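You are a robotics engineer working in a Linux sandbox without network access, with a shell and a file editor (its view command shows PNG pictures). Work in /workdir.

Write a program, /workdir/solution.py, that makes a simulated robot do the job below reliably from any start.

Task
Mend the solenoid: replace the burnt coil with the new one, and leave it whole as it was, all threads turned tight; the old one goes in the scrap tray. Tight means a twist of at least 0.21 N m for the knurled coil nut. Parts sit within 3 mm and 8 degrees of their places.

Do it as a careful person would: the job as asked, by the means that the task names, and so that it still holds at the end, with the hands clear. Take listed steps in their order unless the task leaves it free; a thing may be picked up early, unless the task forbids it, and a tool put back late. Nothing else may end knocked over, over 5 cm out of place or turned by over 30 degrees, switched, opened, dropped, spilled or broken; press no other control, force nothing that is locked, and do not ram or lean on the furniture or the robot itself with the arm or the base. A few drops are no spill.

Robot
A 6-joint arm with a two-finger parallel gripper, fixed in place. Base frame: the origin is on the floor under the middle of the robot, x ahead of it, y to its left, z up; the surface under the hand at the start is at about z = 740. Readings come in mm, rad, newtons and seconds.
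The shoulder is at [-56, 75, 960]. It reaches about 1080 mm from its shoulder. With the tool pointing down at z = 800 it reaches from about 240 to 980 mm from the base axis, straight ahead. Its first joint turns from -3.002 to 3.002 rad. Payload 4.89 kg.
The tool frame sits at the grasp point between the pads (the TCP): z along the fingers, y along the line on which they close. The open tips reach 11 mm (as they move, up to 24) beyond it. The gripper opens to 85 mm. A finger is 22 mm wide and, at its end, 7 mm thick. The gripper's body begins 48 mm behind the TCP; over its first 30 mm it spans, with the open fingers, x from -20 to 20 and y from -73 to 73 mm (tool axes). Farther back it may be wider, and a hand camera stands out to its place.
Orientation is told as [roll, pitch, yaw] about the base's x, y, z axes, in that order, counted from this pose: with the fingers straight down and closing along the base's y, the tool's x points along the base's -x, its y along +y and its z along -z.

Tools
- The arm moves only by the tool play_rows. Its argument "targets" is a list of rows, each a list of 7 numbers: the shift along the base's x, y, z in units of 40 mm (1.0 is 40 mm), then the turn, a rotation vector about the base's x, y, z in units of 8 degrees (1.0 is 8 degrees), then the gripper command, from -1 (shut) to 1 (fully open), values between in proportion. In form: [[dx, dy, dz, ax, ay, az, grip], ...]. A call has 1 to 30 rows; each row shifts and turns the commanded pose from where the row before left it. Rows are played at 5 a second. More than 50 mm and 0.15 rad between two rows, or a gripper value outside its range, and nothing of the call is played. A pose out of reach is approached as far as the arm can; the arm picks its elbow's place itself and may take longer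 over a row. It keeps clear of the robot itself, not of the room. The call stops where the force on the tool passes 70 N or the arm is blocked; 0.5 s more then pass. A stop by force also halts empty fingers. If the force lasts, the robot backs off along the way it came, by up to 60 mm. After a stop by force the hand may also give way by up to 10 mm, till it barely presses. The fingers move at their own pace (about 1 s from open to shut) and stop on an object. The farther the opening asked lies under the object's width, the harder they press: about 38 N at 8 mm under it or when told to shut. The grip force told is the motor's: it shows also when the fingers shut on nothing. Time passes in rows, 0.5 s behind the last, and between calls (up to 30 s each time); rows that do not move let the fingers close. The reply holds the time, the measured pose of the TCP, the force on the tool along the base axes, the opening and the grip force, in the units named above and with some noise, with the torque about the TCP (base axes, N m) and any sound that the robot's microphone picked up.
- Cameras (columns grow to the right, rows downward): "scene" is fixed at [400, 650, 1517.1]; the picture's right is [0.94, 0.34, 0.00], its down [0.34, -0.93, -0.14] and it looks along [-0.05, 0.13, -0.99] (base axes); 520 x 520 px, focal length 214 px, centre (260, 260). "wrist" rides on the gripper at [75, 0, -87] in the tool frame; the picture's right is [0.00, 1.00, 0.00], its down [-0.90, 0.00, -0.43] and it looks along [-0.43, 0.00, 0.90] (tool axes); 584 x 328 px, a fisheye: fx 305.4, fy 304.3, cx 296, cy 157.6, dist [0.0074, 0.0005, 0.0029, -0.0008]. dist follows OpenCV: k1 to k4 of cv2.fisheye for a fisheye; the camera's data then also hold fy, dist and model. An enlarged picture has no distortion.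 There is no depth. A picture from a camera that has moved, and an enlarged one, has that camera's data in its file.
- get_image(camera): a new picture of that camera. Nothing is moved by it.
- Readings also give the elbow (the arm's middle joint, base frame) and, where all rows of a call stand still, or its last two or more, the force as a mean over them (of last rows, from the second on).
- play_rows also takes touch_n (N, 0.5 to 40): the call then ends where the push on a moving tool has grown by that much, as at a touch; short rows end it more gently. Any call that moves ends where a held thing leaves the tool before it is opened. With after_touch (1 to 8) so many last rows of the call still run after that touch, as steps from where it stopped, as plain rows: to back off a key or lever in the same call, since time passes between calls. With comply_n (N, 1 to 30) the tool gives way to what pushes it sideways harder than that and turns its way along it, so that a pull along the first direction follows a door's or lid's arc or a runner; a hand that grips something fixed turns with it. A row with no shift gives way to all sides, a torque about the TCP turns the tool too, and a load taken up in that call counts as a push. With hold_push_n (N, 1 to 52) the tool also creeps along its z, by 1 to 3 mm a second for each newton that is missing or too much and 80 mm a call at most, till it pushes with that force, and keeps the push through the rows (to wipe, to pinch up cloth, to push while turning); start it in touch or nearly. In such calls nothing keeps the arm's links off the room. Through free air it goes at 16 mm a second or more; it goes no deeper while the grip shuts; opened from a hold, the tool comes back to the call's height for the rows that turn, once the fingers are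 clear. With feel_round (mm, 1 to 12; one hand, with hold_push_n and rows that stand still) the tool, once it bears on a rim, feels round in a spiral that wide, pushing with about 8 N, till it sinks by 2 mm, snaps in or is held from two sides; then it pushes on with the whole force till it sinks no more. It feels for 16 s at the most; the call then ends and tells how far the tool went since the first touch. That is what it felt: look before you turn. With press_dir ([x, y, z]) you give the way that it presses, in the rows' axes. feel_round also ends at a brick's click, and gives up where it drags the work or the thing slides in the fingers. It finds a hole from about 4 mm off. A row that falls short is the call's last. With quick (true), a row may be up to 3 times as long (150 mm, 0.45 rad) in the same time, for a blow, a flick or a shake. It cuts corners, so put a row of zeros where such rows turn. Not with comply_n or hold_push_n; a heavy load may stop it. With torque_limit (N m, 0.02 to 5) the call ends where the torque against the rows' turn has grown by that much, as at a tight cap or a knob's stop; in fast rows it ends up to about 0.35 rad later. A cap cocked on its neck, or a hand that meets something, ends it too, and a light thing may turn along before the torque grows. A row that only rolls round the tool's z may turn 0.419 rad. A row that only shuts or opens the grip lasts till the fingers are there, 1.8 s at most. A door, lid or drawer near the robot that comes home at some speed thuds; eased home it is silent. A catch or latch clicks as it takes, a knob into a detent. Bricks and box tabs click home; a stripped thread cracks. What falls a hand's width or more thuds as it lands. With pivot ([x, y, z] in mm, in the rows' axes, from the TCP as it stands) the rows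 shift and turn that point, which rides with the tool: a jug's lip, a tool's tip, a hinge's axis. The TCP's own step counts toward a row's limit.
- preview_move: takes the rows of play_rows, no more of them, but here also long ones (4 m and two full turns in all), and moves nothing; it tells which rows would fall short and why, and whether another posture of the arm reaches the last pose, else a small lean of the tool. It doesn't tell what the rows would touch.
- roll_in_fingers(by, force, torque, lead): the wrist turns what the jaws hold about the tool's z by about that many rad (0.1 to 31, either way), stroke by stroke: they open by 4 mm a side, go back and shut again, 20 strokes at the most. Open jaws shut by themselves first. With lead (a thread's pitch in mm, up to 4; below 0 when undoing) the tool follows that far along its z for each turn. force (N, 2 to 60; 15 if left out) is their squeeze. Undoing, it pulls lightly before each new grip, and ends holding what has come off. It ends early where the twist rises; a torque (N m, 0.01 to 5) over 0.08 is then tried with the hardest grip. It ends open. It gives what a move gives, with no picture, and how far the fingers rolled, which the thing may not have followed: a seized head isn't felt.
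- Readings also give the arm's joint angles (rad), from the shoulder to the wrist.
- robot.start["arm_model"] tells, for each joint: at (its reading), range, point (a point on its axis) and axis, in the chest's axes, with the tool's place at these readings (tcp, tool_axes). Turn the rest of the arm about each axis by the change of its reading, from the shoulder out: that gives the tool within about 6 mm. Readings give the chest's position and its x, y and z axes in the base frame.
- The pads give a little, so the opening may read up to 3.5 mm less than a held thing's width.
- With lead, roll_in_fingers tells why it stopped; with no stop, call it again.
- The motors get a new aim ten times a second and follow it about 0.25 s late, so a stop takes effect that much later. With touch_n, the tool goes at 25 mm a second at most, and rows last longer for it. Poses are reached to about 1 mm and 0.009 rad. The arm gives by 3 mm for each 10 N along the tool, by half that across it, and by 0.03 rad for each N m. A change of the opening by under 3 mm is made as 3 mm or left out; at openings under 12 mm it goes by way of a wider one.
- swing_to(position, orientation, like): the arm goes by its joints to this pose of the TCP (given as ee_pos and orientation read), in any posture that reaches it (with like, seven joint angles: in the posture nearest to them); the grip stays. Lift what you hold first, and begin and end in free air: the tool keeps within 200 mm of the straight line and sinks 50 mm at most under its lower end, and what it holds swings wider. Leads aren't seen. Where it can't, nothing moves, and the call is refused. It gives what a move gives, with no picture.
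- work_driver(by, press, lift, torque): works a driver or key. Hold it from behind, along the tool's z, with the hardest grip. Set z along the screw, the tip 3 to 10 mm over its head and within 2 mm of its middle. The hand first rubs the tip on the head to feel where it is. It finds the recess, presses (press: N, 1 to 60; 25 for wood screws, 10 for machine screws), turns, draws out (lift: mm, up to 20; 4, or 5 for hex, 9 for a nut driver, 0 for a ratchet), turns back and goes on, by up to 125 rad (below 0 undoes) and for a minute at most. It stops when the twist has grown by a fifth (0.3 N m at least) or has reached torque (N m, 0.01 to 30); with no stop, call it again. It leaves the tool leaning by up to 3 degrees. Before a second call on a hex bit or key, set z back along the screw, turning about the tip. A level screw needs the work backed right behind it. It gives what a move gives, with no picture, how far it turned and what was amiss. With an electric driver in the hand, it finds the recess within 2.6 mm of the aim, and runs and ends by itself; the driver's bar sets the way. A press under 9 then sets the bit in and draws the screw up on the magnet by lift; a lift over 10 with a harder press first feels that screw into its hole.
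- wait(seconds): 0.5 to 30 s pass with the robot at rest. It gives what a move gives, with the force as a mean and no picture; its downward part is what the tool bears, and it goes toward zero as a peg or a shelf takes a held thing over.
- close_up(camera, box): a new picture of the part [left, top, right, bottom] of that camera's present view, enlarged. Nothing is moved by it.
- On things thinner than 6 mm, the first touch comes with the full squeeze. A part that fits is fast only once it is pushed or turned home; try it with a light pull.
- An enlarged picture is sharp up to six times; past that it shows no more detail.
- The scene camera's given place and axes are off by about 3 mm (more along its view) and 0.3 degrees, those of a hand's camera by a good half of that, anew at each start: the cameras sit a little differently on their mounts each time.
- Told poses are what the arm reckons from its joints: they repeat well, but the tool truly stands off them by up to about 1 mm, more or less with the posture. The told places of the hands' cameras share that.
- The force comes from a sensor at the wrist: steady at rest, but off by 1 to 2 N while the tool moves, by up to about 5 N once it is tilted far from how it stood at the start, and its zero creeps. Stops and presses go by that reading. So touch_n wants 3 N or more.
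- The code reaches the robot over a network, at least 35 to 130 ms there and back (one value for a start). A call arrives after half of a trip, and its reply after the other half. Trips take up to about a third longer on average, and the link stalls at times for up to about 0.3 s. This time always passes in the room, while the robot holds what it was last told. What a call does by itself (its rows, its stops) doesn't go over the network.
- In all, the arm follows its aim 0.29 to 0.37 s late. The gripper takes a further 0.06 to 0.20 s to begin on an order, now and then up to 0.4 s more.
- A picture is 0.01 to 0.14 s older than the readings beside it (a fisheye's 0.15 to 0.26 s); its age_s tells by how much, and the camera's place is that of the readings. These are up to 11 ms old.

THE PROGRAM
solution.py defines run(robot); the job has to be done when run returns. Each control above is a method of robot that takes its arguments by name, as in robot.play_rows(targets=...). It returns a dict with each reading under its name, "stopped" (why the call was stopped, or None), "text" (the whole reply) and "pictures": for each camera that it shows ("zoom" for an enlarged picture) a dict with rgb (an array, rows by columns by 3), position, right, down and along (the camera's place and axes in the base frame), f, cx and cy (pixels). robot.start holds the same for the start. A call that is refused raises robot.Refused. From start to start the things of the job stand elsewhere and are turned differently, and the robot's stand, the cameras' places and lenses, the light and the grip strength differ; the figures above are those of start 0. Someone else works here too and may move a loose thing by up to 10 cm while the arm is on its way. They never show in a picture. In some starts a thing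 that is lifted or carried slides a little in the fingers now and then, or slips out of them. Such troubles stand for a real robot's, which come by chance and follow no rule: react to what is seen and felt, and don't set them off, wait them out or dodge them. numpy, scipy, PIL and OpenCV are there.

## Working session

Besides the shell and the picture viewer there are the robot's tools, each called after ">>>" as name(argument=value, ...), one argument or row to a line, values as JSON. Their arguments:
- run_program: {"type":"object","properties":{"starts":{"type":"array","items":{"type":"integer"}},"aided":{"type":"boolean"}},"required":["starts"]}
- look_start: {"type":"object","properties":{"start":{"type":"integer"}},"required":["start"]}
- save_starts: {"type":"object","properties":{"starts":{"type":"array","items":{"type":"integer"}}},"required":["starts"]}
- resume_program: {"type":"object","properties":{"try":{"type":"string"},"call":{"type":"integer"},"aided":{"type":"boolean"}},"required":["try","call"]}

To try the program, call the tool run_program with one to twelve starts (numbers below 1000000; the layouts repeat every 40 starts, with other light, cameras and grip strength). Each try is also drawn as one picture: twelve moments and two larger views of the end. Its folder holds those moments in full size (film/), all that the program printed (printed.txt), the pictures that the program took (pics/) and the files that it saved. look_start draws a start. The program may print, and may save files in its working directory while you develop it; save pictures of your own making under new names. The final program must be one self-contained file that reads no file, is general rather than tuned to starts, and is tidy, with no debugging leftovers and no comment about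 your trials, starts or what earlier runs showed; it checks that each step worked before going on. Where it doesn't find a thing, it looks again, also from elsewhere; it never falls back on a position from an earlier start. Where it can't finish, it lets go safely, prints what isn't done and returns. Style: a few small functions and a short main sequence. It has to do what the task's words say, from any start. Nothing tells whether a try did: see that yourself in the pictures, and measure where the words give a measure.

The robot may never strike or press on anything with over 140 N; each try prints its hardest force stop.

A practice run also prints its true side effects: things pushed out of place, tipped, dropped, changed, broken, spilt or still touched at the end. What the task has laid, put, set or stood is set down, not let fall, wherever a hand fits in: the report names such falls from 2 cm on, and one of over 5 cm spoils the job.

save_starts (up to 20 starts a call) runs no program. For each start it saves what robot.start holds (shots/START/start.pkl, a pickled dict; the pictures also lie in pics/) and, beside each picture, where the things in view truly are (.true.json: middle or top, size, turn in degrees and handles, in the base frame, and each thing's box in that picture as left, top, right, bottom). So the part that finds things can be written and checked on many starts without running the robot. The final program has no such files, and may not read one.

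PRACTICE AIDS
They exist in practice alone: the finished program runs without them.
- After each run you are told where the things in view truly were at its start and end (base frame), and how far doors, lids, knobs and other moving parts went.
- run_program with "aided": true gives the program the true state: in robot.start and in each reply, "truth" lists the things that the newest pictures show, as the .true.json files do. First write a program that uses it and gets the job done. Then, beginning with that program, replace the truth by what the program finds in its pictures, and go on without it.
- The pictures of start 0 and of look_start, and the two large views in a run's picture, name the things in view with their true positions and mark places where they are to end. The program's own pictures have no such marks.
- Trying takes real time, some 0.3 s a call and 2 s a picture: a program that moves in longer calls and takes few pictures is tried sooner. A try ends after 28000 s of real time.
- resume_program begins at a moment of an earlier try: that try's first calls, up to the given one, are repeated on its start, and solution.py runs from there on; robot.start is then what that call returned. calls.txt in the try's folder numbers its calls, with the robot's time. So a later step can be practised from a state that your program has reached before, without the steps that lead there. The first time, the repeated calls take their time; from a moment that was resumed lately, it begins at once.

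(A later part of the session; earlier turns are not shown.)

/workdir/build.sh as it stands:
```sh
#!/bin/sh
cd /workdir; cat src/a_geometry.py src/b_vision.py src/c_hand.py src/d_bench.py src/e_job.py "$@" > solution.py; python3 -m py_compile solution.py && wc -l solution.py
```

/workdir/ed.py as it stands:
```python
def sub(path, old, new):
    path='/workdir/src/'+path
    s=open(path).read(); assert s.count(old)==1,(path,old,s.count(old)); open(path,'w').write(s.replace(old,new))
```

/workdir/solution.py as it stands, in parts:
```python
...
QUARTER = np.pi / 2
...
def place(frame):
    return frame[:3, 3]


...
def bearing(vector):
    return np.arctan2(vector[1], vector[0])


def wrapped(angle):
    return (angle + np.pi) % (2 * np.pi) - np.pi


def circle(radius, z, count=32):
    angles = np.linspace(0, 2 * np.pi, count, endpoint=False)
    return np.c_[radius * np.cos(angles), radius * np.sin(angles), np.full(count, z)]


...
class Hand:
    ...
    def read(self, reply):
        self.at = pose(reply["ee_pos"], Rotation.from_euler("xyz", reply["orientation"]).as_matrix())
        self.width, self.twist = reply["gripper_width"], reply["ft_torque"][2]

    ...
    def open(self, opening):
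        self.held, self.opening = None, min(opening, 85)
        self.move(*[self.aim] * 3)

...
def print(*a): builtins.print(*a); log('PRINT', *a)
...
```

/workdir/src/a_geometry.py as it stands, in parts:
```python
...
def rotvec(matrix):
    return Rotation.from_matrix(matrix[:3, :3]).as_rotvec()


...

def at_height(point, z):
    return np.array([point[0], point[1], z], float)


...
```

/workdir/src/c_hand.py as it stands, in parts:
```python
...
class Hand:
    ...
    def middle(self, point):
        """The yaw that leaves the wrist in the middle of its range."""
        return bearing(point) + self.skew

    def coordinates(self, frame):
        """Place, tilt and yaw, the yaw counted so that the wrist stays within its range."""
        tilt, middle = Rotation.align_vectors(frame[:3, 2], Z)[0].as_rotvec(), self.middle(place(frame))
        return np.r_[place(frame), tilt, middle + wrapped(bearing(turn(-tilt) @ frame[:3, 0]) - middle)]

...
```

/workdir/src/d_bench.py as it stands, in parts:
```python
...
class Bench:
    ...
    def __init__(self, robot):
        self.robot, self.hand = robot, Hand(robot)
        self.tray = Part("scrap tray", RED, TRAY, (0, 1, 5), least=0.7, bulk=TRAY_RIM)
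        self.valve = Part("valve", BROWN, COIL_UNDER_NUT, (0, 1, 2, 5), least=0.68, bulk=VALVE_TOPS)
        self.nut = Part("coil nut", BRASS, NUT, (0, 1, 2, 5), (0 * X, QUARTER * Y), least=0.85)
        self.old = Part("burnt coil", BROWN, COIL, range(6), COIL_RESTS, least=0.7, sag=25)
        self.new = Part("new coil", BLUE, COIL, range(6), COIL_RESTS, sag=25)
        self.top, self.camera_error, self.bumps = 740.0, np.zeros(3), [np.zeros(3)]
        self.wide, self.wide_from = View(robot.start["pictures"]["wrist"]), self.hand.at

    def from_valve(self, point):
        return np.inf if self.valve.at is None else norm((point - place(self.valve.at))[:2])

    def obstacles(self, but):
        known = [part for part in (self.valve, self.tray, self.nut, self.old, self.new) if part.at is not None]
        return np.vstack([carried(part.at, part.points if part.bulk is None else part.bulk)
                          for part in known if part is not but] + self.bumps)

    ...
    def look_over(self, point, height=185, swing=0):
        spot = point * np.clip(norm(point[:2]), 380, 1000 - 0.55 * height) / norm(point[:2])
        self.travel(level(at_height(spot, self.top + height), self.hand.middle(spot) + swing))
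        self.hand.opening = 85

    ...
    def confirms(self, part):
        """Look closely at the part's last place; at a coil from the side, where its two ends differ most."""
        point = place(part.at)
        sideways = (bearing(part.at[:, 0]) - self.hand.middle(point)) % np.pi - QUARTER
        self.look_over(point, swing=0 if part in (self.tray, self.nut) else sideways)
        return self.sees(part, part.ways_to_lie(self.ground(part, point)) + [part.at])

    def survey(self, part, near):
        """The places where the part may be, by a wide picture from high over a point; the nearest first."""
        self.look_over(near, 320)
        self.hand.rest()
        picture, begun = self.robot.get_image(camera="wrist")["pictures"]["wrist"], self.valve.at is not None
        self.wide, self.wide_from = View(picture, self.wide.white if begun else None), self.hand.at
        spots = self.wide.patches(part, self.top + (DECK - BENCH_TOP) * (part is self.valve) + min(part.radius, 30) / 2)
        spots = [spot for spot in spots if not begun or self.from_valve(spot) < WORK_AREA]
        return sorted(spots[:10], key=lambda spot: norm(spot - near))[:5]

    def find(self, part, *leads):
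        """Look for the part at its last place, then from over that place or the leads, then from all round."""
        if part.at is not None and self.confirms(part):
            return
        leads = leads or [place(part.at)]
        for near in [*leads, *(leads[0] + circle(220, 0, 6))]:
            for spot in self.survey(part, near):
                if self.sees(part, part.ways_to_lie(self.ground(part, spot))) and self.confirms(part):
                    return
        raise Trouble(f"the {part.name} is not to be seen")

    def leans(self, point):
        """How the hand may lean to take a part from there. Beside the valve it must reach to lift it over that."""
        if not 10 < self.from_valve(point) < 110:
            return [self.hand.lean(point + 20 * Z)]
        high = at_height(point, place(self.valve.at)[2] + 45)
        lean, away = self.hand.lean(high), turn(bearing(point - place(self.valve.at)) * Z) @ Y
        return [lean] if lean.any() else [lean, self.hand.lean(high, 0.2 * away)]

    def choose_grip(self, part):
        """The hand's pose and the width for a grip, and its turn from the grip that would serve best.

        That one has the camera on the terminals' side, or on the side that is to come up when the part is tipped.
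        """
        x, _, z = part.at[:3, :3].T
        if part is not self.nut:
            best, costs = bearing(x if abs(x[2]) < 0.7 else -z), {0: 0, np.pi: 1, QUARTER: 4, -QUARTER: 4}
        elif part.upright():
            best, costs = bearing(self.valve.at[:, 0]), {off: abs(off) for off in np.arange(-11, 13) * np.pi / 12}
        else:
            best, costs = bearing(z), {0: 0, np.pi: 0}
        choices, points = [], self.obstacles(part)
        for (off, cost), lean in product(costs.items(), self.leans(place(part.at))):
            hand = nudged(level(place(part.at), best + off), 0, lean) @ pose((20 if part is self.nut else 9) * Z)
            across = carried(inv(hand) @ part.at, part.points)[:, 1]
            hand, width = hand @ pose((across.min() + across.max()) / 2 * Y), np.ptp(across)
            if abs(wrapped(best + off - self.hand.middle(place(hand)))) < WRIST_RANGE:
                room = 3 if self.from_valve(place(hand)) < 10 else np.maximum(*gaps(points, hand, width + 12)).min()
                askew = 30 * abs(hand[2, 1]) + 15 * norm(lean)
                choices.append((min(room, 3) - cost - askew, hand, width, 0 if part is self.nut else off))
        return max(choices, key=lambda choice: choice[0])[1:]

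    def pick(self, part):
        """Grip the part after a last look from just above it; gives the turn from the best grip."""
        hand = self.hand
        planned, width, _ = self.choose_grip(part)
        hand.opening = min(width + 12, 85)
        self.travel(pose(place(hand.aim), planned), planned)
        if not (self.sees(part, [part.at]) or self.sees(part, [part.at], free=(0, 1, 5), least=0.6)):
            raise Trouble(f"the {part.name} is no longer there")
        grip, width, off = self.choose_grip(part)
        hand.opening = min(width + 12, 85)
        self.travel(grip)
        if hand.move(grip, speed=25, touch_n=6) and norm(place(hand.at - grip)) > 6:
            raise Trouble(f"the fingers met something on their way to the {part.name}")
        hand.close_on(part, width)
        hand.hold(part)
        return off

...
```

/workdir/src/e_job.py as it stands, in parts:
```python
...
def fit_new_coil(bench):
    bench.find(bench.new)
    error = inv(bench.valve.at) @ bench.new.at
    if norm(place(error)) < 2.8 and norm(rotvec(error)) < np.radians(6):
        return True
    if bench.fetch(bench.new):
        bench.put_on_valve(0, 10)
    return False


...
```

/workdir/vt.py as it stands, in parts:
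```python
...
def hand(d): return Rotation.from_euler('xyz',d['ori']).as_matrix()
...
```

```bash
cd /workdir && python3 - <<'EOF'
from ed import sub
sub('c_hand.py', '''    def coordinates(self, frame):
''', '''    def facing(self, point, target):
        """The turn from there, a quarter at most, that has the camera look from the point towards the target."""
        return np.clip(wrapped(bearing(target - point) - self.middle(point)), -QUARTER, QUARTER)

    def coordinates(self, frame):
''')
sub('d_bench.py', '''        self.top, self.camera_error, self.bumps = 740.0, np.zeros(3), [np.zeros(3)]
''', '''        self.top, self.camera_error, self.bumps, self.blocked_grips = 740.0, np.zeros(3), [np.zeros(3)], []
''')
sub('d_bench.py', '''    def obstacles(self, but):
''', '''    def beside_valve(self, point):
        return 10 < self.from_valve(point) < 110

    def obstacles(self, but):
''')
sub('d_bench.py', "        if not 10 < self.from_valve(point) < 110:\n", "        if not self.beside_valve(point):\n")
sub('d_bench.py', '''        point = place(part.at)
        sideways = (bearing(part.at[:, 0]) - self.hand.middle(point)) % np.pi - QUARTER
        self.look_over(point, swing=0 if part in (self.tray, self.nut) else sideways)
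''', '''        point, swing = place(part.at), 0
        if part not in (self.tray, self.nut):
            swing = (bearing(part.at[:, 0]) - self.hand.middle(point)) % np.pi - QUARTER
        elif self.beside_valve(point):
            swing = self.hand.facing(point, place(self.valve.at))
        self.look_over(point, swing=swing)
''')
sub('d_bench.py', '''    def survey(self, part, near):
''', '''    def survey(self, part, near, swing):
''')
sub('d_bench.py', "self.look_over(near, 320)", "self.look_over(near, 320, swing)")
sub('d_bench.py', '''        for near in [*leads, *(leads[0] + circle(220, 0, 6))]:
            for spot in self.survey(part, near):
''', '''        all_round = [(near, self.hand.facing(near, leads[0])) for near in leads[0] + circle(220, 0, 6)]
        for near, swing in [(lead, 0) for lead in leads] + all_round:
            for spot in self.survey(part, near, swing):
''')
sub('d_bench.py', '''                choices.append((min(room, 3) - cost - askew, hand,''', '''                blocked = 30 * sum(np.allclose(hand, other, rtol=0.02, atol=0.1) for other in self.blocked_grips)
                choices.append((min(room, 3) - cost - askew - blocked, hand,''')
sub('d_bench.py', '''norm(place(hand.at - grip)) > 6:
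''', '''norm(place(hand.at - grip)) > 6 + part.sag / 2:
            self.blocked_grips.append(grip)
''')
EOF
sed -n '/    def confirms/,/    def lower/p' src/d_bench.py; ./build.sh; awk 'length > 120 {print FILENAME": "FNR": "length}' solution.py
```

```text
    def confirms(self, part):
        """Look closely at the part's last place; at a coil from the side, where its two ends differ most."""
        point, swing = place(part.at), 0
        if part not in (self.tray, self.nut):
            swing = (bearing(part.at[:, 0]) - self.hand.middle(point)) % np.pi - QUARTER
        elif self.beside_valve(point):
            swing = self.hand.facing(point, place(self.valve.at))
        self.look_over(point, swing=swing)
        return self.sees(part, part.ways_to_lie(self.ground(part, point)) + [part.at])

    def survey(self, part, near, swing):
        """The places where the part may be, by a wide picture from high over a point; the nearest first."""
        self.look_over(near, 320, swing)
        self.hand.rest()
        picture, begun = self.robot.get_image(camera="wrist")["pictures"]["wrist"], self.valve.at is not None
        self.wide, self.wide_from = View(picture, self.wide.white if begun else None), self.hand.at
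        spots = self.wide.patches(part, self.top + (DECK - BENCH_TOP) * (part is self.valve) + min(part.radius, 30) / 2)
        spots = [spot for spot in spots if not begun or self.from_valve(spot) < WORK_AREA]
        return sorted(spots[:10], key=lambda spot: norm(spot - near))[:5]

    def find(self, part, *leads):
        """Look for the part at its last place, then from over that place or the leads, then from all round."""
        if part.at is not None and self.confirms(part):
            return
        leads = leads or [place(part.at)]
        all_round = [(near, self.hand.facing(near, leads[0])) for near in leads[0] + circle(220, 0, 6)]
        for near, swing in [(lead, 0) for lead in leads] + all_round:
            for spot in self.survey(part, near, swing):
                if self.sees(part, part.ways_to_lie(self.ground(part, spot))) and self.confirms(part):
                    return
        raise Trouble(f"the {part.name} is not to be seen")

    def leans(self, point):
        """How the hand may lean to take a part from there. Beside the valve it must reach to lift it over that."""
        if not self.beside_valve(point):
            return [self.hand.lean(point + 20 * Z)]
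        high = at_height(point, place(self.valve.at)[2] + 45)
        lean, away = self.hand.lean(high), turn(bearing(point - place(self.valve.at)) * Z) @ Y
        return [lean] if lean.any() else [lean, self.hand.lean(high, 0.2 * away)]

    def choose_grip(self, part):
        """The hand's pose and the width for a grip, and its turn from the grip that would serve best.

        That one has the camera on the terminals' side, or on the side that is to come up when the part is tipped.
        """
        x, _, z = part.at[:3, :3].T
        if part is not self.nut:
            best, costs = bearing(x if abs(x[2]) < 0.7 else -z), {0: 0, np.pi: 1, QUARTER: 4, -QUARTER: 4}
        elif part.upright():
            best, costs = bearing(self.valve.at[:, 0]), {off: abs(off) for off in np.arange(-11, 13) * np.pi / 12}
        else:
            best, costs = bearing(z), {0: 0, np.pi: 0}
        choices, points = [], self.obstacles(part)
        for (off, cost), lean in product(costs.items(), self.leans(place(part.at))):
            hand = nudged(level(place(part.at), best + off), 0, lean) @ pose((20 if part is self.nut else 9) * Z)
            across = carried(inv(hand) @ part.at, part.points)[:, 1]
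            hand, width = hand @ pose((across.min() + across.max()) / 2 * Y), np.ptp(across)
            if abs(wrapped(best + off - self.hand.middle(place(hand)))) < WRIST_RANGE:
                room = 3 if self.from_valve(place(hand)) < 10 else np.maximum(*gaps(points, hand, width + 12)).min()
                askew = 30 * abs(hand[2, 1]) + 15 * norm(lean)
                blocked = 30 * sum(np.allclose(hand, other, rtol=0.02, atol=0.1) for other in self.blocked_grips)
                choices.append((min(room, 3) - cost - askew - blocked, hand, width, 0 if part is self.nut else off))
        return max(choices, key=lambda choice: choice[0])[1:]

    def pick(self, part):
        """Grip the part after a last look from just above it; gives the turn from the best grip."""
        hand = self.hand
        planned, width, _ = self.choose_grip(part)
        hand.opening = min(width + 12, 85)
        self.travel(pose(place(hand.aim), planned), planned)
        if not (self.sees(part, [part.at]) or self.sees(part, [part.at], free=(0, 1, 5), least=0.6)):
            raise Trouble(f"the {part.name} is no longer there")
        grip, width, off = self.choose_grip(part)
        hand.opening = min(width + 12, 85)
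        self.travel(grip)
        if hand.move(grip, speed=25, touch_n=6) and norm(place(hand.at - grip)) > 6 + part.sag / 2:
            self.blocked_grips.append(grip)
            raise Trouble(f"the fingers met something on their way to the {part.name}")
        hand.close_on(part, width)
        hand.hold(part)
        return off

    def lower(self, goal, touch, leeway=18):
678 solution.py
```

```bash
cd /workdir && python3 - <<'EOF'
from ed import sub
sub('a_geometry.py', '''def at_height(point, z):
''', '''def alike(frame, other, shift, degrees):
    return norm(place(frame - other)) < shift and norm(rotvec(frame @ inv(other))) < np.radians(degrees)


def at_height(point, z):
''')
sub('d_bench.py', "sum(np.allclose(hand, other, rtol=0.02, atol=0.1) for other in self.blocked_grips)", "sum(alike(hand, other, 15, 10) for other in self.blocked_grips)")
sub('e_job.py', '''    error = inv(bench.valve.at) @ bench.new.at
    if norm(place(error)) < 2.8 and norm(rotvec(error)) < np.radians(6):
''', '''    if alike(bench.new.at, bench.valve.at, 2.8, 6):
''')
EOF
./build.sh src/z_dev.py src/z_far.py
```

```text
767 solution.py
```

>>> run_program(
  starts=[21,22,27,28],
  aided=true,
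)

```text
start 21: the program ran to its end; ended at 1516 s after 966 calls; force stops 0; side effects: none; picture: runs/035_start21/film.png
truly, at the start (base frame, mm): new coil middle [456.0, 618.0, 762.0], turned -118.0 degrees; knurled coil nut middle [643.0, 643.0, 860.0], turned -45.0 degrees; burnt coil middle [638.0, 638.0, 832.0], turned -45.0 degrees; scrap tray top [806.0, 509.0, 744.0], turned -45.0 degrees
truly, at the end (base frame, mm): new coil middle [638.0, 639.0, 832.0], turned -48.0 degrees; knurled coil nut middle [598.0, 523.0, 746.0], turned 35.0 degrees; burnt coil middle [801.0, 503.0, 766.0], turned -45.0 degrees; scrap tray top [806.0, 509.0, 744.0], turned -45.0 degrees
PUT new coil 98 mm behind, r 1006
  at [ 98.  -19.4 -70.3] r 1008 [-0.01  0.    1.  ] grip tilt 16.0
RECOVERED 48
PUT new coil 94 mm behind, r 995
  at [ 89.5  43.2 -71.2] r 1001 [-0.01 -0.    1.  ] grip tilt 16.0
RECOVERED 48
toss: the new coil slipped out of the fingers
toss: the new coil slipped out of the fingers
PUT new coil 72 mm behind, r 968
  at [117.6  20.4 -77.4] r 1028 [-0.01  1.   -0.02] grip tilt 20.0
  at [-1.27e+02 -1.00e-01 -7.15e+01] r 783 [ 0.52 -0.85 -0.  ] grip tilt 0.0
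step: the new coil slipped out of the fingers
RECOVERED 103
fit_new_coil: the new coil slipped out of the fingers
toss: the coil nut slipped out of the fingers
toss: the coil nut is no longer there
toss: the coil nut slipped out of the fingers
toss: the coil nut slipped out of the fingers
toss: the coil nut slipped out of the fingers
  at [-90.2  12.2 -88.1] r 820 [0. 0. 1.] grip tilt 0.0
RECOVERED 34
PUT coil nut 99 mm behind, r 969
  at [ 55.2  82.6 -87.7] r 969 [0. 0. 1.] grip tilt 9.0
RECOVERED 38
toss: the coil nut slipped out of the fingers
PUT coil nut 70 mm behind, r 974
  at [ 64.4  28.7 -77.8] r 975 [0.9  0.43 0.  ] grip tilt 9.0
step: the fingers met something on their way to the coil nut
  at [ 64.4  28.9 -78.1] r 975 [0.9  0.44 0.  ] grip tilt 9.0
step: the fingers met something on their way to the coil nut
  at [ 64.2  28.9 -77.9] r 975 [0.9  0.44 0.  ] grip tilt 9.0
  at [-131.6   -2.3  -78.1] r 778 [0.83 0.55 0.  ] grip tilt 0.0
step: the coil nut slipped out of the fingers
RECOVERED 121
calls 966 time 1515.9

start 22: the program ran to its end; ended at 921 s after 496 calls; force stops 0; side effects: none; picture: runs/035_start22/film.png
truly, at the start (base frame, mm): new coil middle [661.0, 684.0, 762.0], turned 35.0 degrees; knurled coil nut middle [643.0, 573.0, 860.0], turned -45.0 degrees; burnt coil middle [638.0, 567.0, 832.0], turned -45.0 degrees; scrap tray top [806.0, 438.0, 744.0], turned -45.0 degrees
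truly, at the end (base frame, mm): new coil middle [638.0, 567.0, 832.0], turned -45.0 degrees; knurled coil nut middle [553.0, 480.0, 746.0], turned -40.0 degrees; burnt coil middle [801.0, 432.0, 766.0], turned -45.0 degrees; scrap tray top [806.0, 438.0, 744.0], turned -45.0 degrees
PUT new coil 93 mm behind, r 955
  at [ 96.1   3.1 -70.2] r 958 [-0.02 -0.    1.  ] grip tilt 6.0
RECOVERED 48
PUT new coil 78 mm behind, r 933
  at [ 66.9  26.3 -69.6] r 928 [0. 0. 1.] grip tilt 0.0
  at [-139.4    1.5  -64.3] r 723 [-0.68 -0.43  0.59] grip tilt 0.0
RECOVERED 84
PUT new coil 93 mm behind, r 955
  at [ 94.9   5.7 -70.2] r 957 [-0.01  0.01  1.  ] grip tilt 6.0
RECOVERED 48
PUT coil nut 97 mm behind, r 931
  at [ 71.1  65.4 -87.8] r 932 [0. 0. 1.] grip tilt 0.0
RECOVERED 41
PUT coil nut 70 mm behind, r 932
  at [ 69.5   1.1 -87.4] r 932 [0. 0. 1.] grip tilt 0.0
RECOVERED 48
PUT coil nut 96 mm behind, r 935
  at [ 72.5  58.6 -87.7] r 933 [0. 0. 1.] grip tilt 0.0
RECOVERED 41
calls 496 time 920.9

start 27: the program ran to its end; ended at 1404 s after 780 calls; force stops 0; side effects: none; picture: runs/035_start27/film.png
truly, at the start (base frame, mm): new coil middle [545.0, 709.0, 762.0], turned -90.0 degrees; burnt coil middle [603.0, 603.0, 832.0], turned -45.0 degrees; scrap tray top [771.0, 474.0, 744.0], turned -45.0 degrees
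truly, at the end (base frame, mm): new coil middle [603.0, 602.0, 832.0], turned -42.0 degrees; knurled coil nut middle [516.0, 515.0, 746.0], turned -147.0 degrees; burnt coil middle [765.0, 467.0, 766.0], turned -45.0 degrees; scrap tray top [771.0, 474.0, 744.0], turned -45.0 degrees
take_off_nut: the coil nut slipped out of the fingers
toss: the new coil slipped out of the fingers
toss: the new coil slipped out of the fingers
PUT new coil 80 mm behind, r 938
  at [ 81.1  16.5 -70.3] r 941 [-0.02 -0.01  1.  ] grip tilt 3.0
RECOVERED 46
PUT new coil 70 mm behind, r 919
  at [ 69.   39.7 -70.5] r 930 [0.   0.01 1.  ] grip tilt 0.0
step: the new coil slipped out of the fingers
  at [-102.7  -28.6  -65.6] r 758 [ 0.07 -0.11  0.99] grip tilt 0.0
step: the new coil slipped out of the fingers
  at [ -56.2 -107.1  -71.4] r 812 [ 0.09 -1.    0.  ] grip tilt 0.0
  at [-136.9  -17.1  -73.3] r 724 [-0.9  -0.44 -0.01] grip tilt 0.0
RECOVERED 162
PUT new coil 71 mm behind, r 906
  at [104.6  84.7 -70.8] r 968 [ 0.01  0.   -1.  ] grip tilt 6.0
  at [-130.3   -0.7  -69.1] r 730 [-0.    0.01 -1.  ] grip tilt 0.0
  at [-133.   -11.   -74.2] r 727 [-0.4   0.92 -0.01] grip tilt 0.0
RECOVERED 123
toss: the coil nut slipped out of the fingers
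PUT coil nut 76 mm behind, r 918
  at [ 77.5  51.8 -78.6] r 939 [0.78 0.62 0.  ] grip tilt 3.0
  at [-130.5   -0.5  -77.5] r 730 [0.8 0.6 0. ] grip tilt 0.0
RECOVERED 67
PUT coil nut 88 mm behind, r 940
  at [ 78.4  40.4 -87.7] r 939 [0. 0. 1.] grip tilt 3.0
RECOVERED 38
PUT coil nut 80 mm behind, r 940
  at [ 79.   -0.2 -87.2] r 939 [0. 0. 1.] grip tilt 3.0
step: the fingers met something on their way to the coil nut
  at [ 79.   -0.1 -87.7] r 939 [0. 0. 1.] grip tilt 3.0
step: the coil nut slipped out of the fingers
  at [ 86.8  33.1 -87. ] r 947 [0. 0. 1.] grip tilt 3.0
RECOVERED 102
calls 780 time 1404.3

start 28: the program ran to its end; ended at 1399 s after 740 calls; force stops 0; side effects: none; picture: runs/035_start28/film.png
truly, at the start (base frame, mm): new coil middle [570.0, 726.0, 762.0], turned -35.0 degrees; knurled coil nut middle [643.0, 573.0, 860.0], turned -45.0 degrees; burnt coil middle [638.0, 567.0, 832.0], turned -45.0 degrees; scrap tray top [806.0, 438.0, 744.0], turned -45.0 degrees
truly, at the end (base frame, mm): new coil middle [639.0, 567.0, 832.0], turned -46.0 degrees; knurled coil nut middle [550.0, 480.0, 746.0], turned -126.0 degrees; burnt coil middle [801.0, 433.0, 766.0], turned -45.0 degrees; scrap tray top [806.0, 438.0, 744.0], turned -45.0 degrees
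toss: the new coil slipped out of the fingers
toss: the new coil slipped out of the fingers
RECOVERED 9
toss: the new coil slipped out of the fingers
toss: the new coil slipped out of the fingers
PUT new coil 79 mm behind, r 909
  at [ 68.1  63.3 -70.2] r 928 [ 0.86  0.47 -0.2 ] grip tilt 0.0
  at [-130.2   -3.9  -74.2] r 731 [-0.53  0.85 -0.01] grip tilt 0.0
RECOVERED 80
PUT new coil 68 mm behind, r 916
  at [ 99.   48.8 -72.3] r 958 [-0.54  0.84  0.01] grip tilt 3.0
  at [-130.5   -1.9  -71.1] r 731 [-0.54  0.84  0.02] grip tilt 0.0
  at [-138.5  -13.1  -74.6] r 724 [0.93 0.36 0.  ] grip tilt 0.0
  at [-128.6   -0.5  -74. ] r 732 [-0.54  0.84 -0.  ] grip tilt 0.0
RECOVERED 160
PUT coil nut 68 mm behind, r 928
  at [ 66.2 -16.3 -88.5] r 928 [0. 0. 1.] grip tilt 3.0
RECOVERED 46
toss: the coil nut slipped out of the fingers
PUT coil nut 95 mm behind, r 930
  at [ 67.6  59.6 -87.9] r 927 [0. 0. 1.] grip tilt 0.0
RECOVERED 45
PUT coil nut 82 mm behind, r 941
  at [ 80.8   9.7 -87.5] r 941 [0. 0. 1.] grip tilt 3.0
step: the fingers met something on their way to the coil nut
  at [ 80.9   9.5 -87.9] r 941 [0. 0. 1.] grip tilt 3.0
RECOVERED 66
calls 740 time 1398.9
```

```bash
cd /workdir && ./build.sh src/z_dev.py src/z_near.py
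```

```text
765 solution.py
```

>>> run_program(
  starts=[96,21,23],
  aided=true,
)

```text
start 96: the program ran to its end; ended at 993 s after 504 calls; force stops 0; side effects: none; picture: runs/036_start96/film.png
truly, at the start (base frame, mm): new coil middle [455.0, 558.0, 762.0], turned -34.0 degrees; knurled coil nut middle [537.0, 679.0, 860.0], turned -45.0 degrees; burnt coil middle [532.0, 674.0, 832.0], turned -45.0 degrees; scrap tray top [700.0, 544.0, 744.0], turned -45.0 degrees
truly, at the end (base frame, mm): new coil middle [532.0, 673.0, 832.0], turned -45.0 degrees; knurled coil nut middle [537.0, 679.0, 860.0], turned 59.0 degrees; burnt coil middle [694.0, 539.0, 766.0], turned -45.0 degrees; scrap tray top [700.0, 544.0, 744.0], turned -45.0 degrees; scrap tray middle [700.0, 544.0, 755.0], turned -45.0 degrees
PUT new coil at (-81.40249108028368, -22.32385814994737)
  at [-63.7 -19.3 -69.8] [-0.    0.01  1.  ]
  grip tilt 11.5 yaw 8
RECOVERED 49
PUT new coil at (-1.3569523835167736, np.float64(103.51867981193156))
  at [ -0.9  96.1 -69.8] [-0.01 -0.    1.  ]
  grip tilt 0.0 yaw -93
RECOVERED 43
PUT coil nut at (-65.49690225464045, 7.462152372528426)
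  at [-63.2   8.1 -88.5] [0. 0. 1.]
  grip tilt 11.5 yaw 0
RECOVERED 41
PUT coil nut at (-69.58199276320522, 2.166872687206066)
  at [-66.9   4.2 -88.2] [0. 0. 1.]
  grip tilt 11.5 yaw 0
RECOVERED 39
PUT coil nut at (-84.31246422595179, 22.165492771161567)
  at [-84.5  23.1 -88.5] [0. 0. 1.]
  grip tilt 0.0 yaw 0
RECOVERED 36
PUT coil nut at (18.695206654343373, np.float64(96.03496036034157))
  at [ 19.7  96.1 -88.7] [0. 0. 1.]
  grip tilt 0.0 yaw -75
RECOVERED 38
The nut is tightened to 0.32 N m.
calls 504 time 992.7

start 21: the program ran to its end; ended at 1014 s after 542 calls; force stops 0; side effects: none; picture: runs/036_start21/film.png
truly, at the start (base frame, mm): new coil middle [456.0, 618.0, 762.0], turned -118.0 degrees; knurled coil nut middle [643.0, 643.0, 860.0], turned -45.0 degrees; burnt coil middle [638.0, 638.0, 832.0], turned -45.0 degrees; scrap tray top [806.0, 509.0, 744.0], turned -45.0 degrees
truly, at the end (base frame, mm): new coil middle [639.0, 638.0, 832.0], turned -45.0 degrees; knurled coil nut middle [643.0, 643.0, 860.0], turned 46.0 degrees; burnt coil middle [801.0, 504.0, 766.0], turned -45.0 degrees; scrap tray top [806.0, 509.0, 744.0], turned -45.0 degrees; scrap tray middle [806.0, 509.0, 755.0], turned -45.0 degrees
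take_off_nut: the coil nut slipped out of the fingers
PUT new coil at (-68.99493938062999, 25.718083218116668)
  at [-67.7  27.3 -68.2] [-0.19 -0.08  0.98]
  grip tilt 11.5 yaw -20
step: the new coil is no longer there
RECOVERED 35
PUT new coil at (-19.635518921667128, np.float64(106.15092735796948))
  at [-18.8  96.7 -68.7] [-0.02  0.    1.  ]
  grip tilt 0.0 yaw -85
step: the new coil slipped out of the fingers
  at [-89.   27.6 -69.4] [-0.  0.  1.]
  grip tilt 11.5 yaw 15
RECOVERED 92
PUT coil nut at (-65.7385529096004, 3.21321375272014)
  at [-64.8   3.  -87.1] [0. 0. 1.]
  grip tilt 11.5 yaw 0
RECOVERED 39
PUT coil nut at (-72.98148180845068, -10.410814647047363)
  at [-72.2  -8.7 -87. ] [0. 0. 1.]
  grip tilt 11.5 yaw 0
RECOVERED 36
PUT coil nut at (-67.5706651573159, 40.58956980757628)
  at [-65.6  40.6 -87.4] [0. 0. 1.]
  grip tilt 11.5 yaw -15
RECOVERED 37
PUT coil nut at (20.318412960182556, np.float64(95.85062791952375))
  at [ 21.   95.7 -88. ] [0. 0. 1.]
  grip tilt 3.0 yaw -90
RECOVERED 36
The nut is tightened to 0.31 N m.
calls 542 time 1014.5

start 23: the program ran to its end; ended at 1040 s after 525 calls; force stops 0; side effects: none; picture: runs/036_start23/film.png
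truly, at the start (base frame, mm): new coil middle [459.0, 749.0, 762.0], turned -173.0 degrees; knurled coil nut middle [502.0, 643.0, 860.0], turned -45.0 degrees; burnt coil middle [497.0, 638.0, 832.0], turned -45.0 degrees; scrap tray top [665.0, 509.0, 744.0], turned -45.0 degrees
truly, at the end (base frame, mm): new coil middle [497.0, 638.0, 832.0], turned -44.0 degrees; knurled coil nut middle [502.0, 643.0, 860.0], turned 120.0 degrees; burnt coil middle [659.0, 503.0, 766.0], turned -45.0 degrees; scrap tray top [665.0, 509.0, 744.0], turned -45.0 degrees; scrap tray middle [665.0, 509.0, 755.0], turned -45.0 degrees
PUT new coil at (-79.90172373362626, 8.929334723897234)
  at [-68.7   7.7 -69.9] [ 0. -0.  1.]
  grip tilt 11.5 yaw -5
RECOVERED 47
PUT new coil at (5.522164293452477, np.float64(-104.28584775959348))
  at [  7.5 -89.5 -68.5] [-0.87  0.44  0.2 ]
  grip tilt 0.0 yaw 108
  at [-128.2   -3.3  -74.7] [-0.69  0.72 -0.  ]
  grip tilt 0.0 yaw -91
RECOVERED 79
PUT coil nut at (-61.9329965741929, 2.7777664884822855)
  at [-60.6   3.1 -88.4] [0. 0. 1.]
  grip tilt 11.5 yaw 0
RECOVERED 44
PUT coil nut at (-74.59508683767989, -2.935681367250284)
  at [-74.   -2.9 -87.9] [0. 0. 1.]
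  grip tilt 11.5 yaw 0
RECOVERED 36
PUT coil nut at (-70.54415009181558, 11.402300110366028)
  at [-69.6  11.7 -88.4] [0. 0. 1.]
  grip tilt 11.5 yaw -15
RECOVERED 40
PUT coil nut at (-21.292843845162054, np.float64(-96.38771540666123))
  at [-19.1 -95.8 -88.2] [0. 0. 1.]
  grip tilt 0.0 yaw 90
RECOVERED 36
The nut is tightened to 0.31 N m.
calls 525 time 1039.6
```

```bash
cd /workdir && ./build.sh && cp solution.py keep_final2.py && awk 'length > 120 {print FILENAME": "FNR": "length}' solution.py; grep -n -i -E "truth|debug|trial|pickle|imwrite|LOG|toss" solution.py; grep -n "#" solution.py; python3 - <<'EOF'
import ast,re
src=open('solution.py').read(); t=ast.parse(src)
names=[n.name for n in ast.walk(t) if isinstance(n,(ast.FunctionDef,ast.ClassDef))]+[x.id for n in t.body if isinstance(n,ast.Assign) for tg in n.targets for x in ast.walk(tg) if isinstance(x,ast.Name)]
print('unused:',[n for n in names if len(re.findall(r'\b'+n+r'\b',src))<2])
print('longest:',sorted(((n.end_lineno-n.lineno+1,n.name) for n in ast.walk(t) if isinstance(n,ast.FunctionDef)),reverse=True)[:4])
EOF
```

```text
681 solution.py
73:# A shape is a list of convex patches: points, share of the part's colour (0.5: either way), the way it faces.
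82:# Lowest hue, highest hue, least saturation.
92:    free: tuple  # which of x, y, z and the turns about them a picture can tell
93:    rests: tuple = (0 * Z,)  # turns from upright that it can lie in
94:    least: float = 0.8  # the fit that counts as seeing it
95:    sag: float = 0  # how far it can slide down in the fingers and still be held
96:    bulk: np.ndarray = None  # points to keep clear of, if not those of its shape
198:FINGERTIPS = 23.5  # beyond the grasp point
255:                    self.robot.wait(seconds=4)  # till it lies still
291:# Heights over the middle of a seated coil.
293:# Tops of the valve's plate, body and coil.
297:WORK_AREA = 500  # round the valve
505:            self.lay(self.free_spot(), -1.8, np.radians(65))  # tipped this way, the hand points away from the forearm
528:SWING = 2.5  # a stroke on the nut turns it by twice this
530:TIGHT = 0.3  # N m; 0.21 is asked for
unused: ['run', '__post_init__']
longest: [(24, 'find_parts'), (23, 'choose_grip'), (21, 'move'), (18, 'fit')]
```

>>> run_program(
  starts=[32,33,34,35,36,37,38,39,1022,2003,3054,4061],
)

```text
start 32: the program ran to its end; ended at 629 s after 274 calls; force stops 0; side effects: none; picture: runs/037_start32/film.png
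truly, at the start (base frame, mm): new coil middle [382.0, 667.0, 762.0], turned -99.0 degrees; knurled coil nut middle [573.0, 643.0, 860.0], turned -45.0 degrees; burnt coil middle [567.0, 638.0, 832.0], turned -45.0 degrees; scrap tray top [735.0, 509.0, 744.0], turned -45.0 degrees
truly, at the end (base frame, mm): new coil middle [567.0, 638.0, 832.0], turned -46.0 degrees; knurled coil nut middle [573.0, 643.0, 860.0], turned 113.0 degrees; burnt coil middle [729.0, 502.0, 766.0], turned -45.0 degrees; scrap tray top [735.0, 509.0, 744.0], turned -45.0 degrees; scrap tray middle [735.0, 509.0, 755.0], turned -45.0 degrees
take_off_nut: the coil nut slipped out of the fingers
The nut is tightened to 0.29 N m.
The solenoid is mended.

start 33: the program ran to its end; ended at 598 s after 259 calls; force stops 0; side effects: none; picture: runs/037_start33/film.png
truly, at the start (base frame, mm): new coil middle [442.0, 525.0, 762.0], turned -18.0 degrees; knurled coil nut middle [573.0, 573.0, 860.0], turned -45.0 degrees; burnt coil middle [567.0, 567.0, 832.0], turned -45.0 degrees; scrap tray top [735.0, 438.0, 744.0], turned -45.0 degrees
truly, at the end (base frame, mm): new coil middle [567.0, 567.0, 832.0], turned -45.0 degrees; knurled coil nut middle [573.0, 573.0, 860.0], turned 111.0 degrees; burnt coil middle [728.0, 432.0, 766.0], turned -45.0 degrees; scrap tray top [735.0, 438.0, 744.0], turned -45.0 degrees; scrap tray middle [735.0, 438.0, 755.0], turned -45.0 degrees
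The nut is tightened to 0.30 N m.
The solenoid is mended.

start 34: the program ran to its end; ended at 625 s after 269 calls; force stops 0; side effects: none; picture: runs/037_start34/film.png
truly, at the start (base frame, mm): new coil middle [583.0, 652.0, 762.0], turned 4.0 degrees; knurled coil nut middle [573.0, 573.0, 860.0], turned -45.0 degrees; burnt coil middle [567.0, 568.0, 832.0], turned -45.0 degrees; scrap tray top [735.0, 439.0, 744.0], turned -45.0 degrees
truly, at the end (base frame, mm): new coil middle [567.0, 568.0, 832.0], turned -45.0 degrees; knurled coil nut middle [573.0, 573.0, 860.0], turned 111.0 degrees; burnt coil middle [728.0, 433.0, 766.0], turned -45.0 degrees; scrap tray top [735.0, 439.0, 744.0], turned -45.0 degrees; scrap tray middle [735.0, 439.0, 755.0], turned -45.0 degrees
The nut is tightened to 0.30 N m.
The solenoid is mended.

start 35: the program ran to its end; ended at 807 s after 378 calls; force stops 0; side effects: none; picture: runs/037_start35/film.png
truly, at the start (base frame, mm): new coil middle [414.0, 669.0, 762.0], turned 137.0 degrees; knurled coil nut middle [573.0, 573.0, 860.0], turned -45.0 degrees; burnt coil middle [567.0, 567.0, 832.0], turned -45.0 degrees; scrap tray top [735.0, 438.0, 744.0], turned -45.0 degrees
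truly, at the end (base frame, mm): new coil middle [568.0, 567.0, 832.0], turned -45.0 degrees; knurled coil nut middle [573.0, 573.0, 860.0], turned 108.0 degrees; burnt coil middle [734.0, 432.0, 766.0], turned -46.0 degrees; scrap tray top [740.0, 438.0, 744.0], turned -46.0 degrees; scrap tray middle [740.0, 438.0, 755.0], turned -46.0 degrees; leaflet middle [625.0, 800.0, 873.0], turned -34.0 degrees
fit_new_coil: the new coil slipped out of the fingers
fit_new_coil: the new coil slipped out of the fingers
fit_new_coil: the fingers met something on their way to the new coil
fit_new_coil: the fingers met something on their way to the new coil
fit_new_coil: the new coil slipped out of the fingers
The nut is tightened to 0.31 N m.
The solenoid is mended.

start 36: the program ran to its end; ended at 675 s after 302 calls; force stops 0; side effects: none; picture: runs/037_start36/film.png
truly, at the start (base frame, mm): new coil middle [538.0, 747.0, 762.0], turned 26.0 degrees; knurled coil nut middle [572.0, 644.0, 860.0], turned -45.0 degrees; burnt coil middle [567.0, 638.0, 832.0], turned -45.0 degrees; scrap tray top [735.0, 509.0, 744.0], turned -45.0 degrees
truly, at the end (base frame, mm): new coil middle [567.0, 638.0, 832.0], turned -45.0 degrees; knurled coil nut middle [572.0, 644.0, 860.0], turned 110.0 degrees; burnt coil middle [730.0, 503.0, 766.0], turned -45.0 degrees; scrap tray top [735.0, 509.0, 744.0], turned -45.0 degrees; scrap tray middle [735.0, 509.0, 755.0], turned -45.0 degrees
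fit_new_coil: the new coil slipped out of the fingers
put_on_nut: the fingers missed the coil nut
The nut is tightened to 0.30 N m.
The solenoid is mended.

start 37: the program ran to its end; ended at 615 s after 276 calls; force stops 0; side effects: none; picture: runs/037_start37/film.png
truly, at the start (base frame, mm): new coil middle [535.0, 487.0, 762.0], turned 29.0 degrees; knurled coil nut middle [573.0, 573.0, 860.0], turned -45.0 degrees; burnt coil middle [567.0, 567.0, 832.0], turned -45.0 degrees; scrap tray top [735.0, 438.0, 744.0], turned -45.0 degrees
truly, at the end (base frame, mm): new coil middle [567.0, 567.0, 832.0], turned -46.0 degrees; knurled coil nut middle [573.0, 573.0, 860.0], turned 112.0 degrees; burnt coil middle [729.0, 431.0, 766.0], turned -45.0 degrees; scrap tray top [735.0, 438.0, 744.0], turned -45.0 degrees; scrap tray middle [735.0, 438.0, 755.0], turned -45.0 degrees
The nut is tightened to 0.31 N m.
The solenoid is mended.

start 38: the program ran to its end; ended at 587 s after 254 calls; force stops 0; side effects: none; picture: runs/037_start38/film.png
truly, at the start (base frame, mm): new coil middle [380.0, 655.0, 762.0], turned 89.0 degrees; knurled coil nut middle [502.0, 573.0, 860.0], turned -45.0 degrees; burnt coil middle [497.0, 567.0, 832.0], turned -45.0 degrees; scrap tray top [665.0, 438.0, 744.0], turned -45.0 degrees
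truly, at the end (base frame, mm): new coil middle [496.0, 567.0, 832.0], turned -44.0 degrees; knurled coil nut middle [502.0, 573.0, 860.0], turned 110.0 degrees; burnt coil middle [657.0, 432.0, 766.0], turned -46.0 degrees; scrap tray top [665.0, 438.0, 744.0], turned -45.0 degrees; scrap tray middle [665.0, 438.0, 755.0], turned -45.0 degrees; leaflet middle [702.0, 666.0, 873.0], turned -46.0 degrees
The nut is tightened to 0.32 N m.
The solenoid is mended.

start 39: the program ran to its end; ended at 617 s after 267 calls; force stops 0; side effects: none; picture: runs/037_start39/film.png
truly, at the start (base frame, mm): new coil middle [538.0, 710.0, 762.0], turned -100.0 degrees; knurled coil nut middle [679.0, 608.0, 860.0], turned -45.0 degrees; burnt coil middle [674.0, 603.0, 832.0], turned -45.0 degrees; scrap tray top [841.0, 474.0, 744.0], turned -45.0 degrees
truly, at the end (base frame, mm): new coil middle [673.0, 602.0, 832.0], turned -45.0 degrees; knurled coil nut middle [679.0, 608.0, 861.0], turned 53.0 degrees; burnt coil middle [837.0, 467.0, 766.0], turned -45.0 degrees; scrap tray top [841.0, 474.0, 744.0], turned -45.0 degrees; scrap tray middle [841.0, 474.0, 755.0], turned -45.0 degrees
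take_off_nut: the coil nut slipped out of the fingers
The nut is tightened to 0.31 N m.
The solenoid is mended.

start 1022: the program ran to its end; ended at 614 s after 278 calls; force stops 0; side effects: none; picture: runs/037_start1022/film.png
truly, at the start (base frame, mm): new coil middle [661.0, 684.0, 762.0], turned 35.0 degrees; knurled coil nut middle [643.0, 573.0, 860.0], turned -45.0 degrees; burnt coil middle [638.0, 567.0, 832.0], turned -45.0 degrees; scrap tray top [806.0, 438.0, 744.0], turned -45.0 degrees
truly, at the end (base frame, mm): new coil middle [638.0, 567.0, 832.0], turned -45.0 degrees; knurled coil nut middle [643.0, 573.0, 860.0], turned 107.0 degrees; burnt coil middle [800.0, 432.0, 766.0], turned -45.0 degrees; scrap tray top [806.0, 438.0, 744.0], turned -45.0 degrees; scrap tray middle [806.0, 438.0, 755.0], turned -45.0 degrees
put_on_nut: the coil nut is no longer there
The nut is tightened to 0.30 N m.
The solenoid is mended.

start 2003: the program ran to its end; ended at 640 s after 285 calls; force stops 0; side effects: none; picture: runs/037_start2003/film.png
truly, at the start (base frame, mm): new coil middle [468.0, 583.0, 762.0], turned -8.0 degrees; knurled coil nut middle [573.0, 643.0, 860.0], turned -45.0 degrees; burnt coil middle [567.0, 638.0, 832.0], turned -45.0 degrees; scrap tray top [735.0, 509.0, 744.0], turned -45.0 degrees
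truly, at the end (base frame, mm): new coil middle [567.0, 638.0, 832.0], turned -44.0 degrees; knurled coil nut middle [573.0, 643.0, 860.0], turned 175.0 degrees; burnt coil middle [729.0, 503.0, 766.0], turned -45.0 degrees; scrap tray top [735.0, 509.0, 744.0], turned -45.0 degrees; scrap tray middle [735.0, 509.0, 755.0], turned -45.0 degrees
put_on_nut: the coil nut slipped out of the fingers
The nut is tightened to 0.31 N m.
The solenoid is mended.

start 3054: the program ran to its end; ended at 636 s after 270 calls; force stops 0; side effects: none; picture: runs/037_start3054/film.png
truly, at the start (base frame, mm): new coil middle [499.0, 518.0, 762.0], turned 155.0 degrees; knurled coil nut middle [608.0, 467.0, 860.0], turned -45.0 degrees; burnt coil middle [603.0, 461.0, 832.0], turned -45.0 degrees; scrap tray top [771.0, 332.0, 744.0], turned -45.0 degrees; scrap tray middle [771.0, 332.0, 755.0], turned -45.0 degrees
truly, at the end (base frame, mm): new coil middle [602.0, 461.0, 832.0], turned -46.0 degrees; knurled coil nut middle [608.0, 467.0, 860.0], turned 108.0 degrees; burnt coil middle [764.0, 326.0, 766.0], turned -45.0 degrees; scrap tray top [771.0, 332.0, 744.0], turned -45.0 degrees; scrap tray middle [771.0, 332.0, 755.0], turned -45.0 degrees
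The nut is tightened to 0.34 N m.
The solenoid is mended.

start 4061: the program ran to its end; ended at 614 s after 270 calls; force stops 0; side effects: none; picture: runs/037_start4061/film.png
truly, at the start (base frame, mm): new coil middle [456.0, 618.0, 762.0], turned -118.0 degrees; knurled coil nut middle [643.0, 643.0, 860.0], turned -45.0 degrees; burnt coil middle [638.0, 638.0, 832.0], turned -45.0 degrees; scrap tray top [806.0, 509.0, 744.0], turned -45.0 degrees
truly, at the end (base frame, mm): new coil middle [638.0, 638.0, 832.0], turned -45.0 degrees; knurled coil nut middle [643.0, 643.0, 860.0], turned 107.0 degrees; burnt coil middle [802.0, 504.0, 766.0], turned -45.0 degrees; scrap tray top [806.0, 509.0, 744.0], turned -45.0 degrees; scrap tray middle [806.0, 509.0, 755.0], turned -45.0 degrees
fit_new_coil: the new coil is no longer there
The nut is tightened to 0.33 N m.
The solenoid is mended.
```

```bash
cd /workdir && cmp solution.py keep_final2.py && python3 - <<'EOF'
from PIL import Image, ImageDraw
import glob
S=[32,33,34,35,36,37,38,39,1022,2003,3054,4061]
sheet=Image.new('RGB',(4*400,3*400))
for i,s in enumerate(S):
    f=sorted(glob.glob(f'runs/037_start{s}/pics/*_zoom.png'))[-1]
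    im=Image.open(f).convert('RGB').resize((400,400))
    ImageDraw.Draw(im).text((300,386),f'start {s}',fill=(255,255,0))
    sheet.paste(im,((i%4)*400,(i//4)*400))
sheet.save('v/nuts037.png')
EOF
```

```text
(no output)
```

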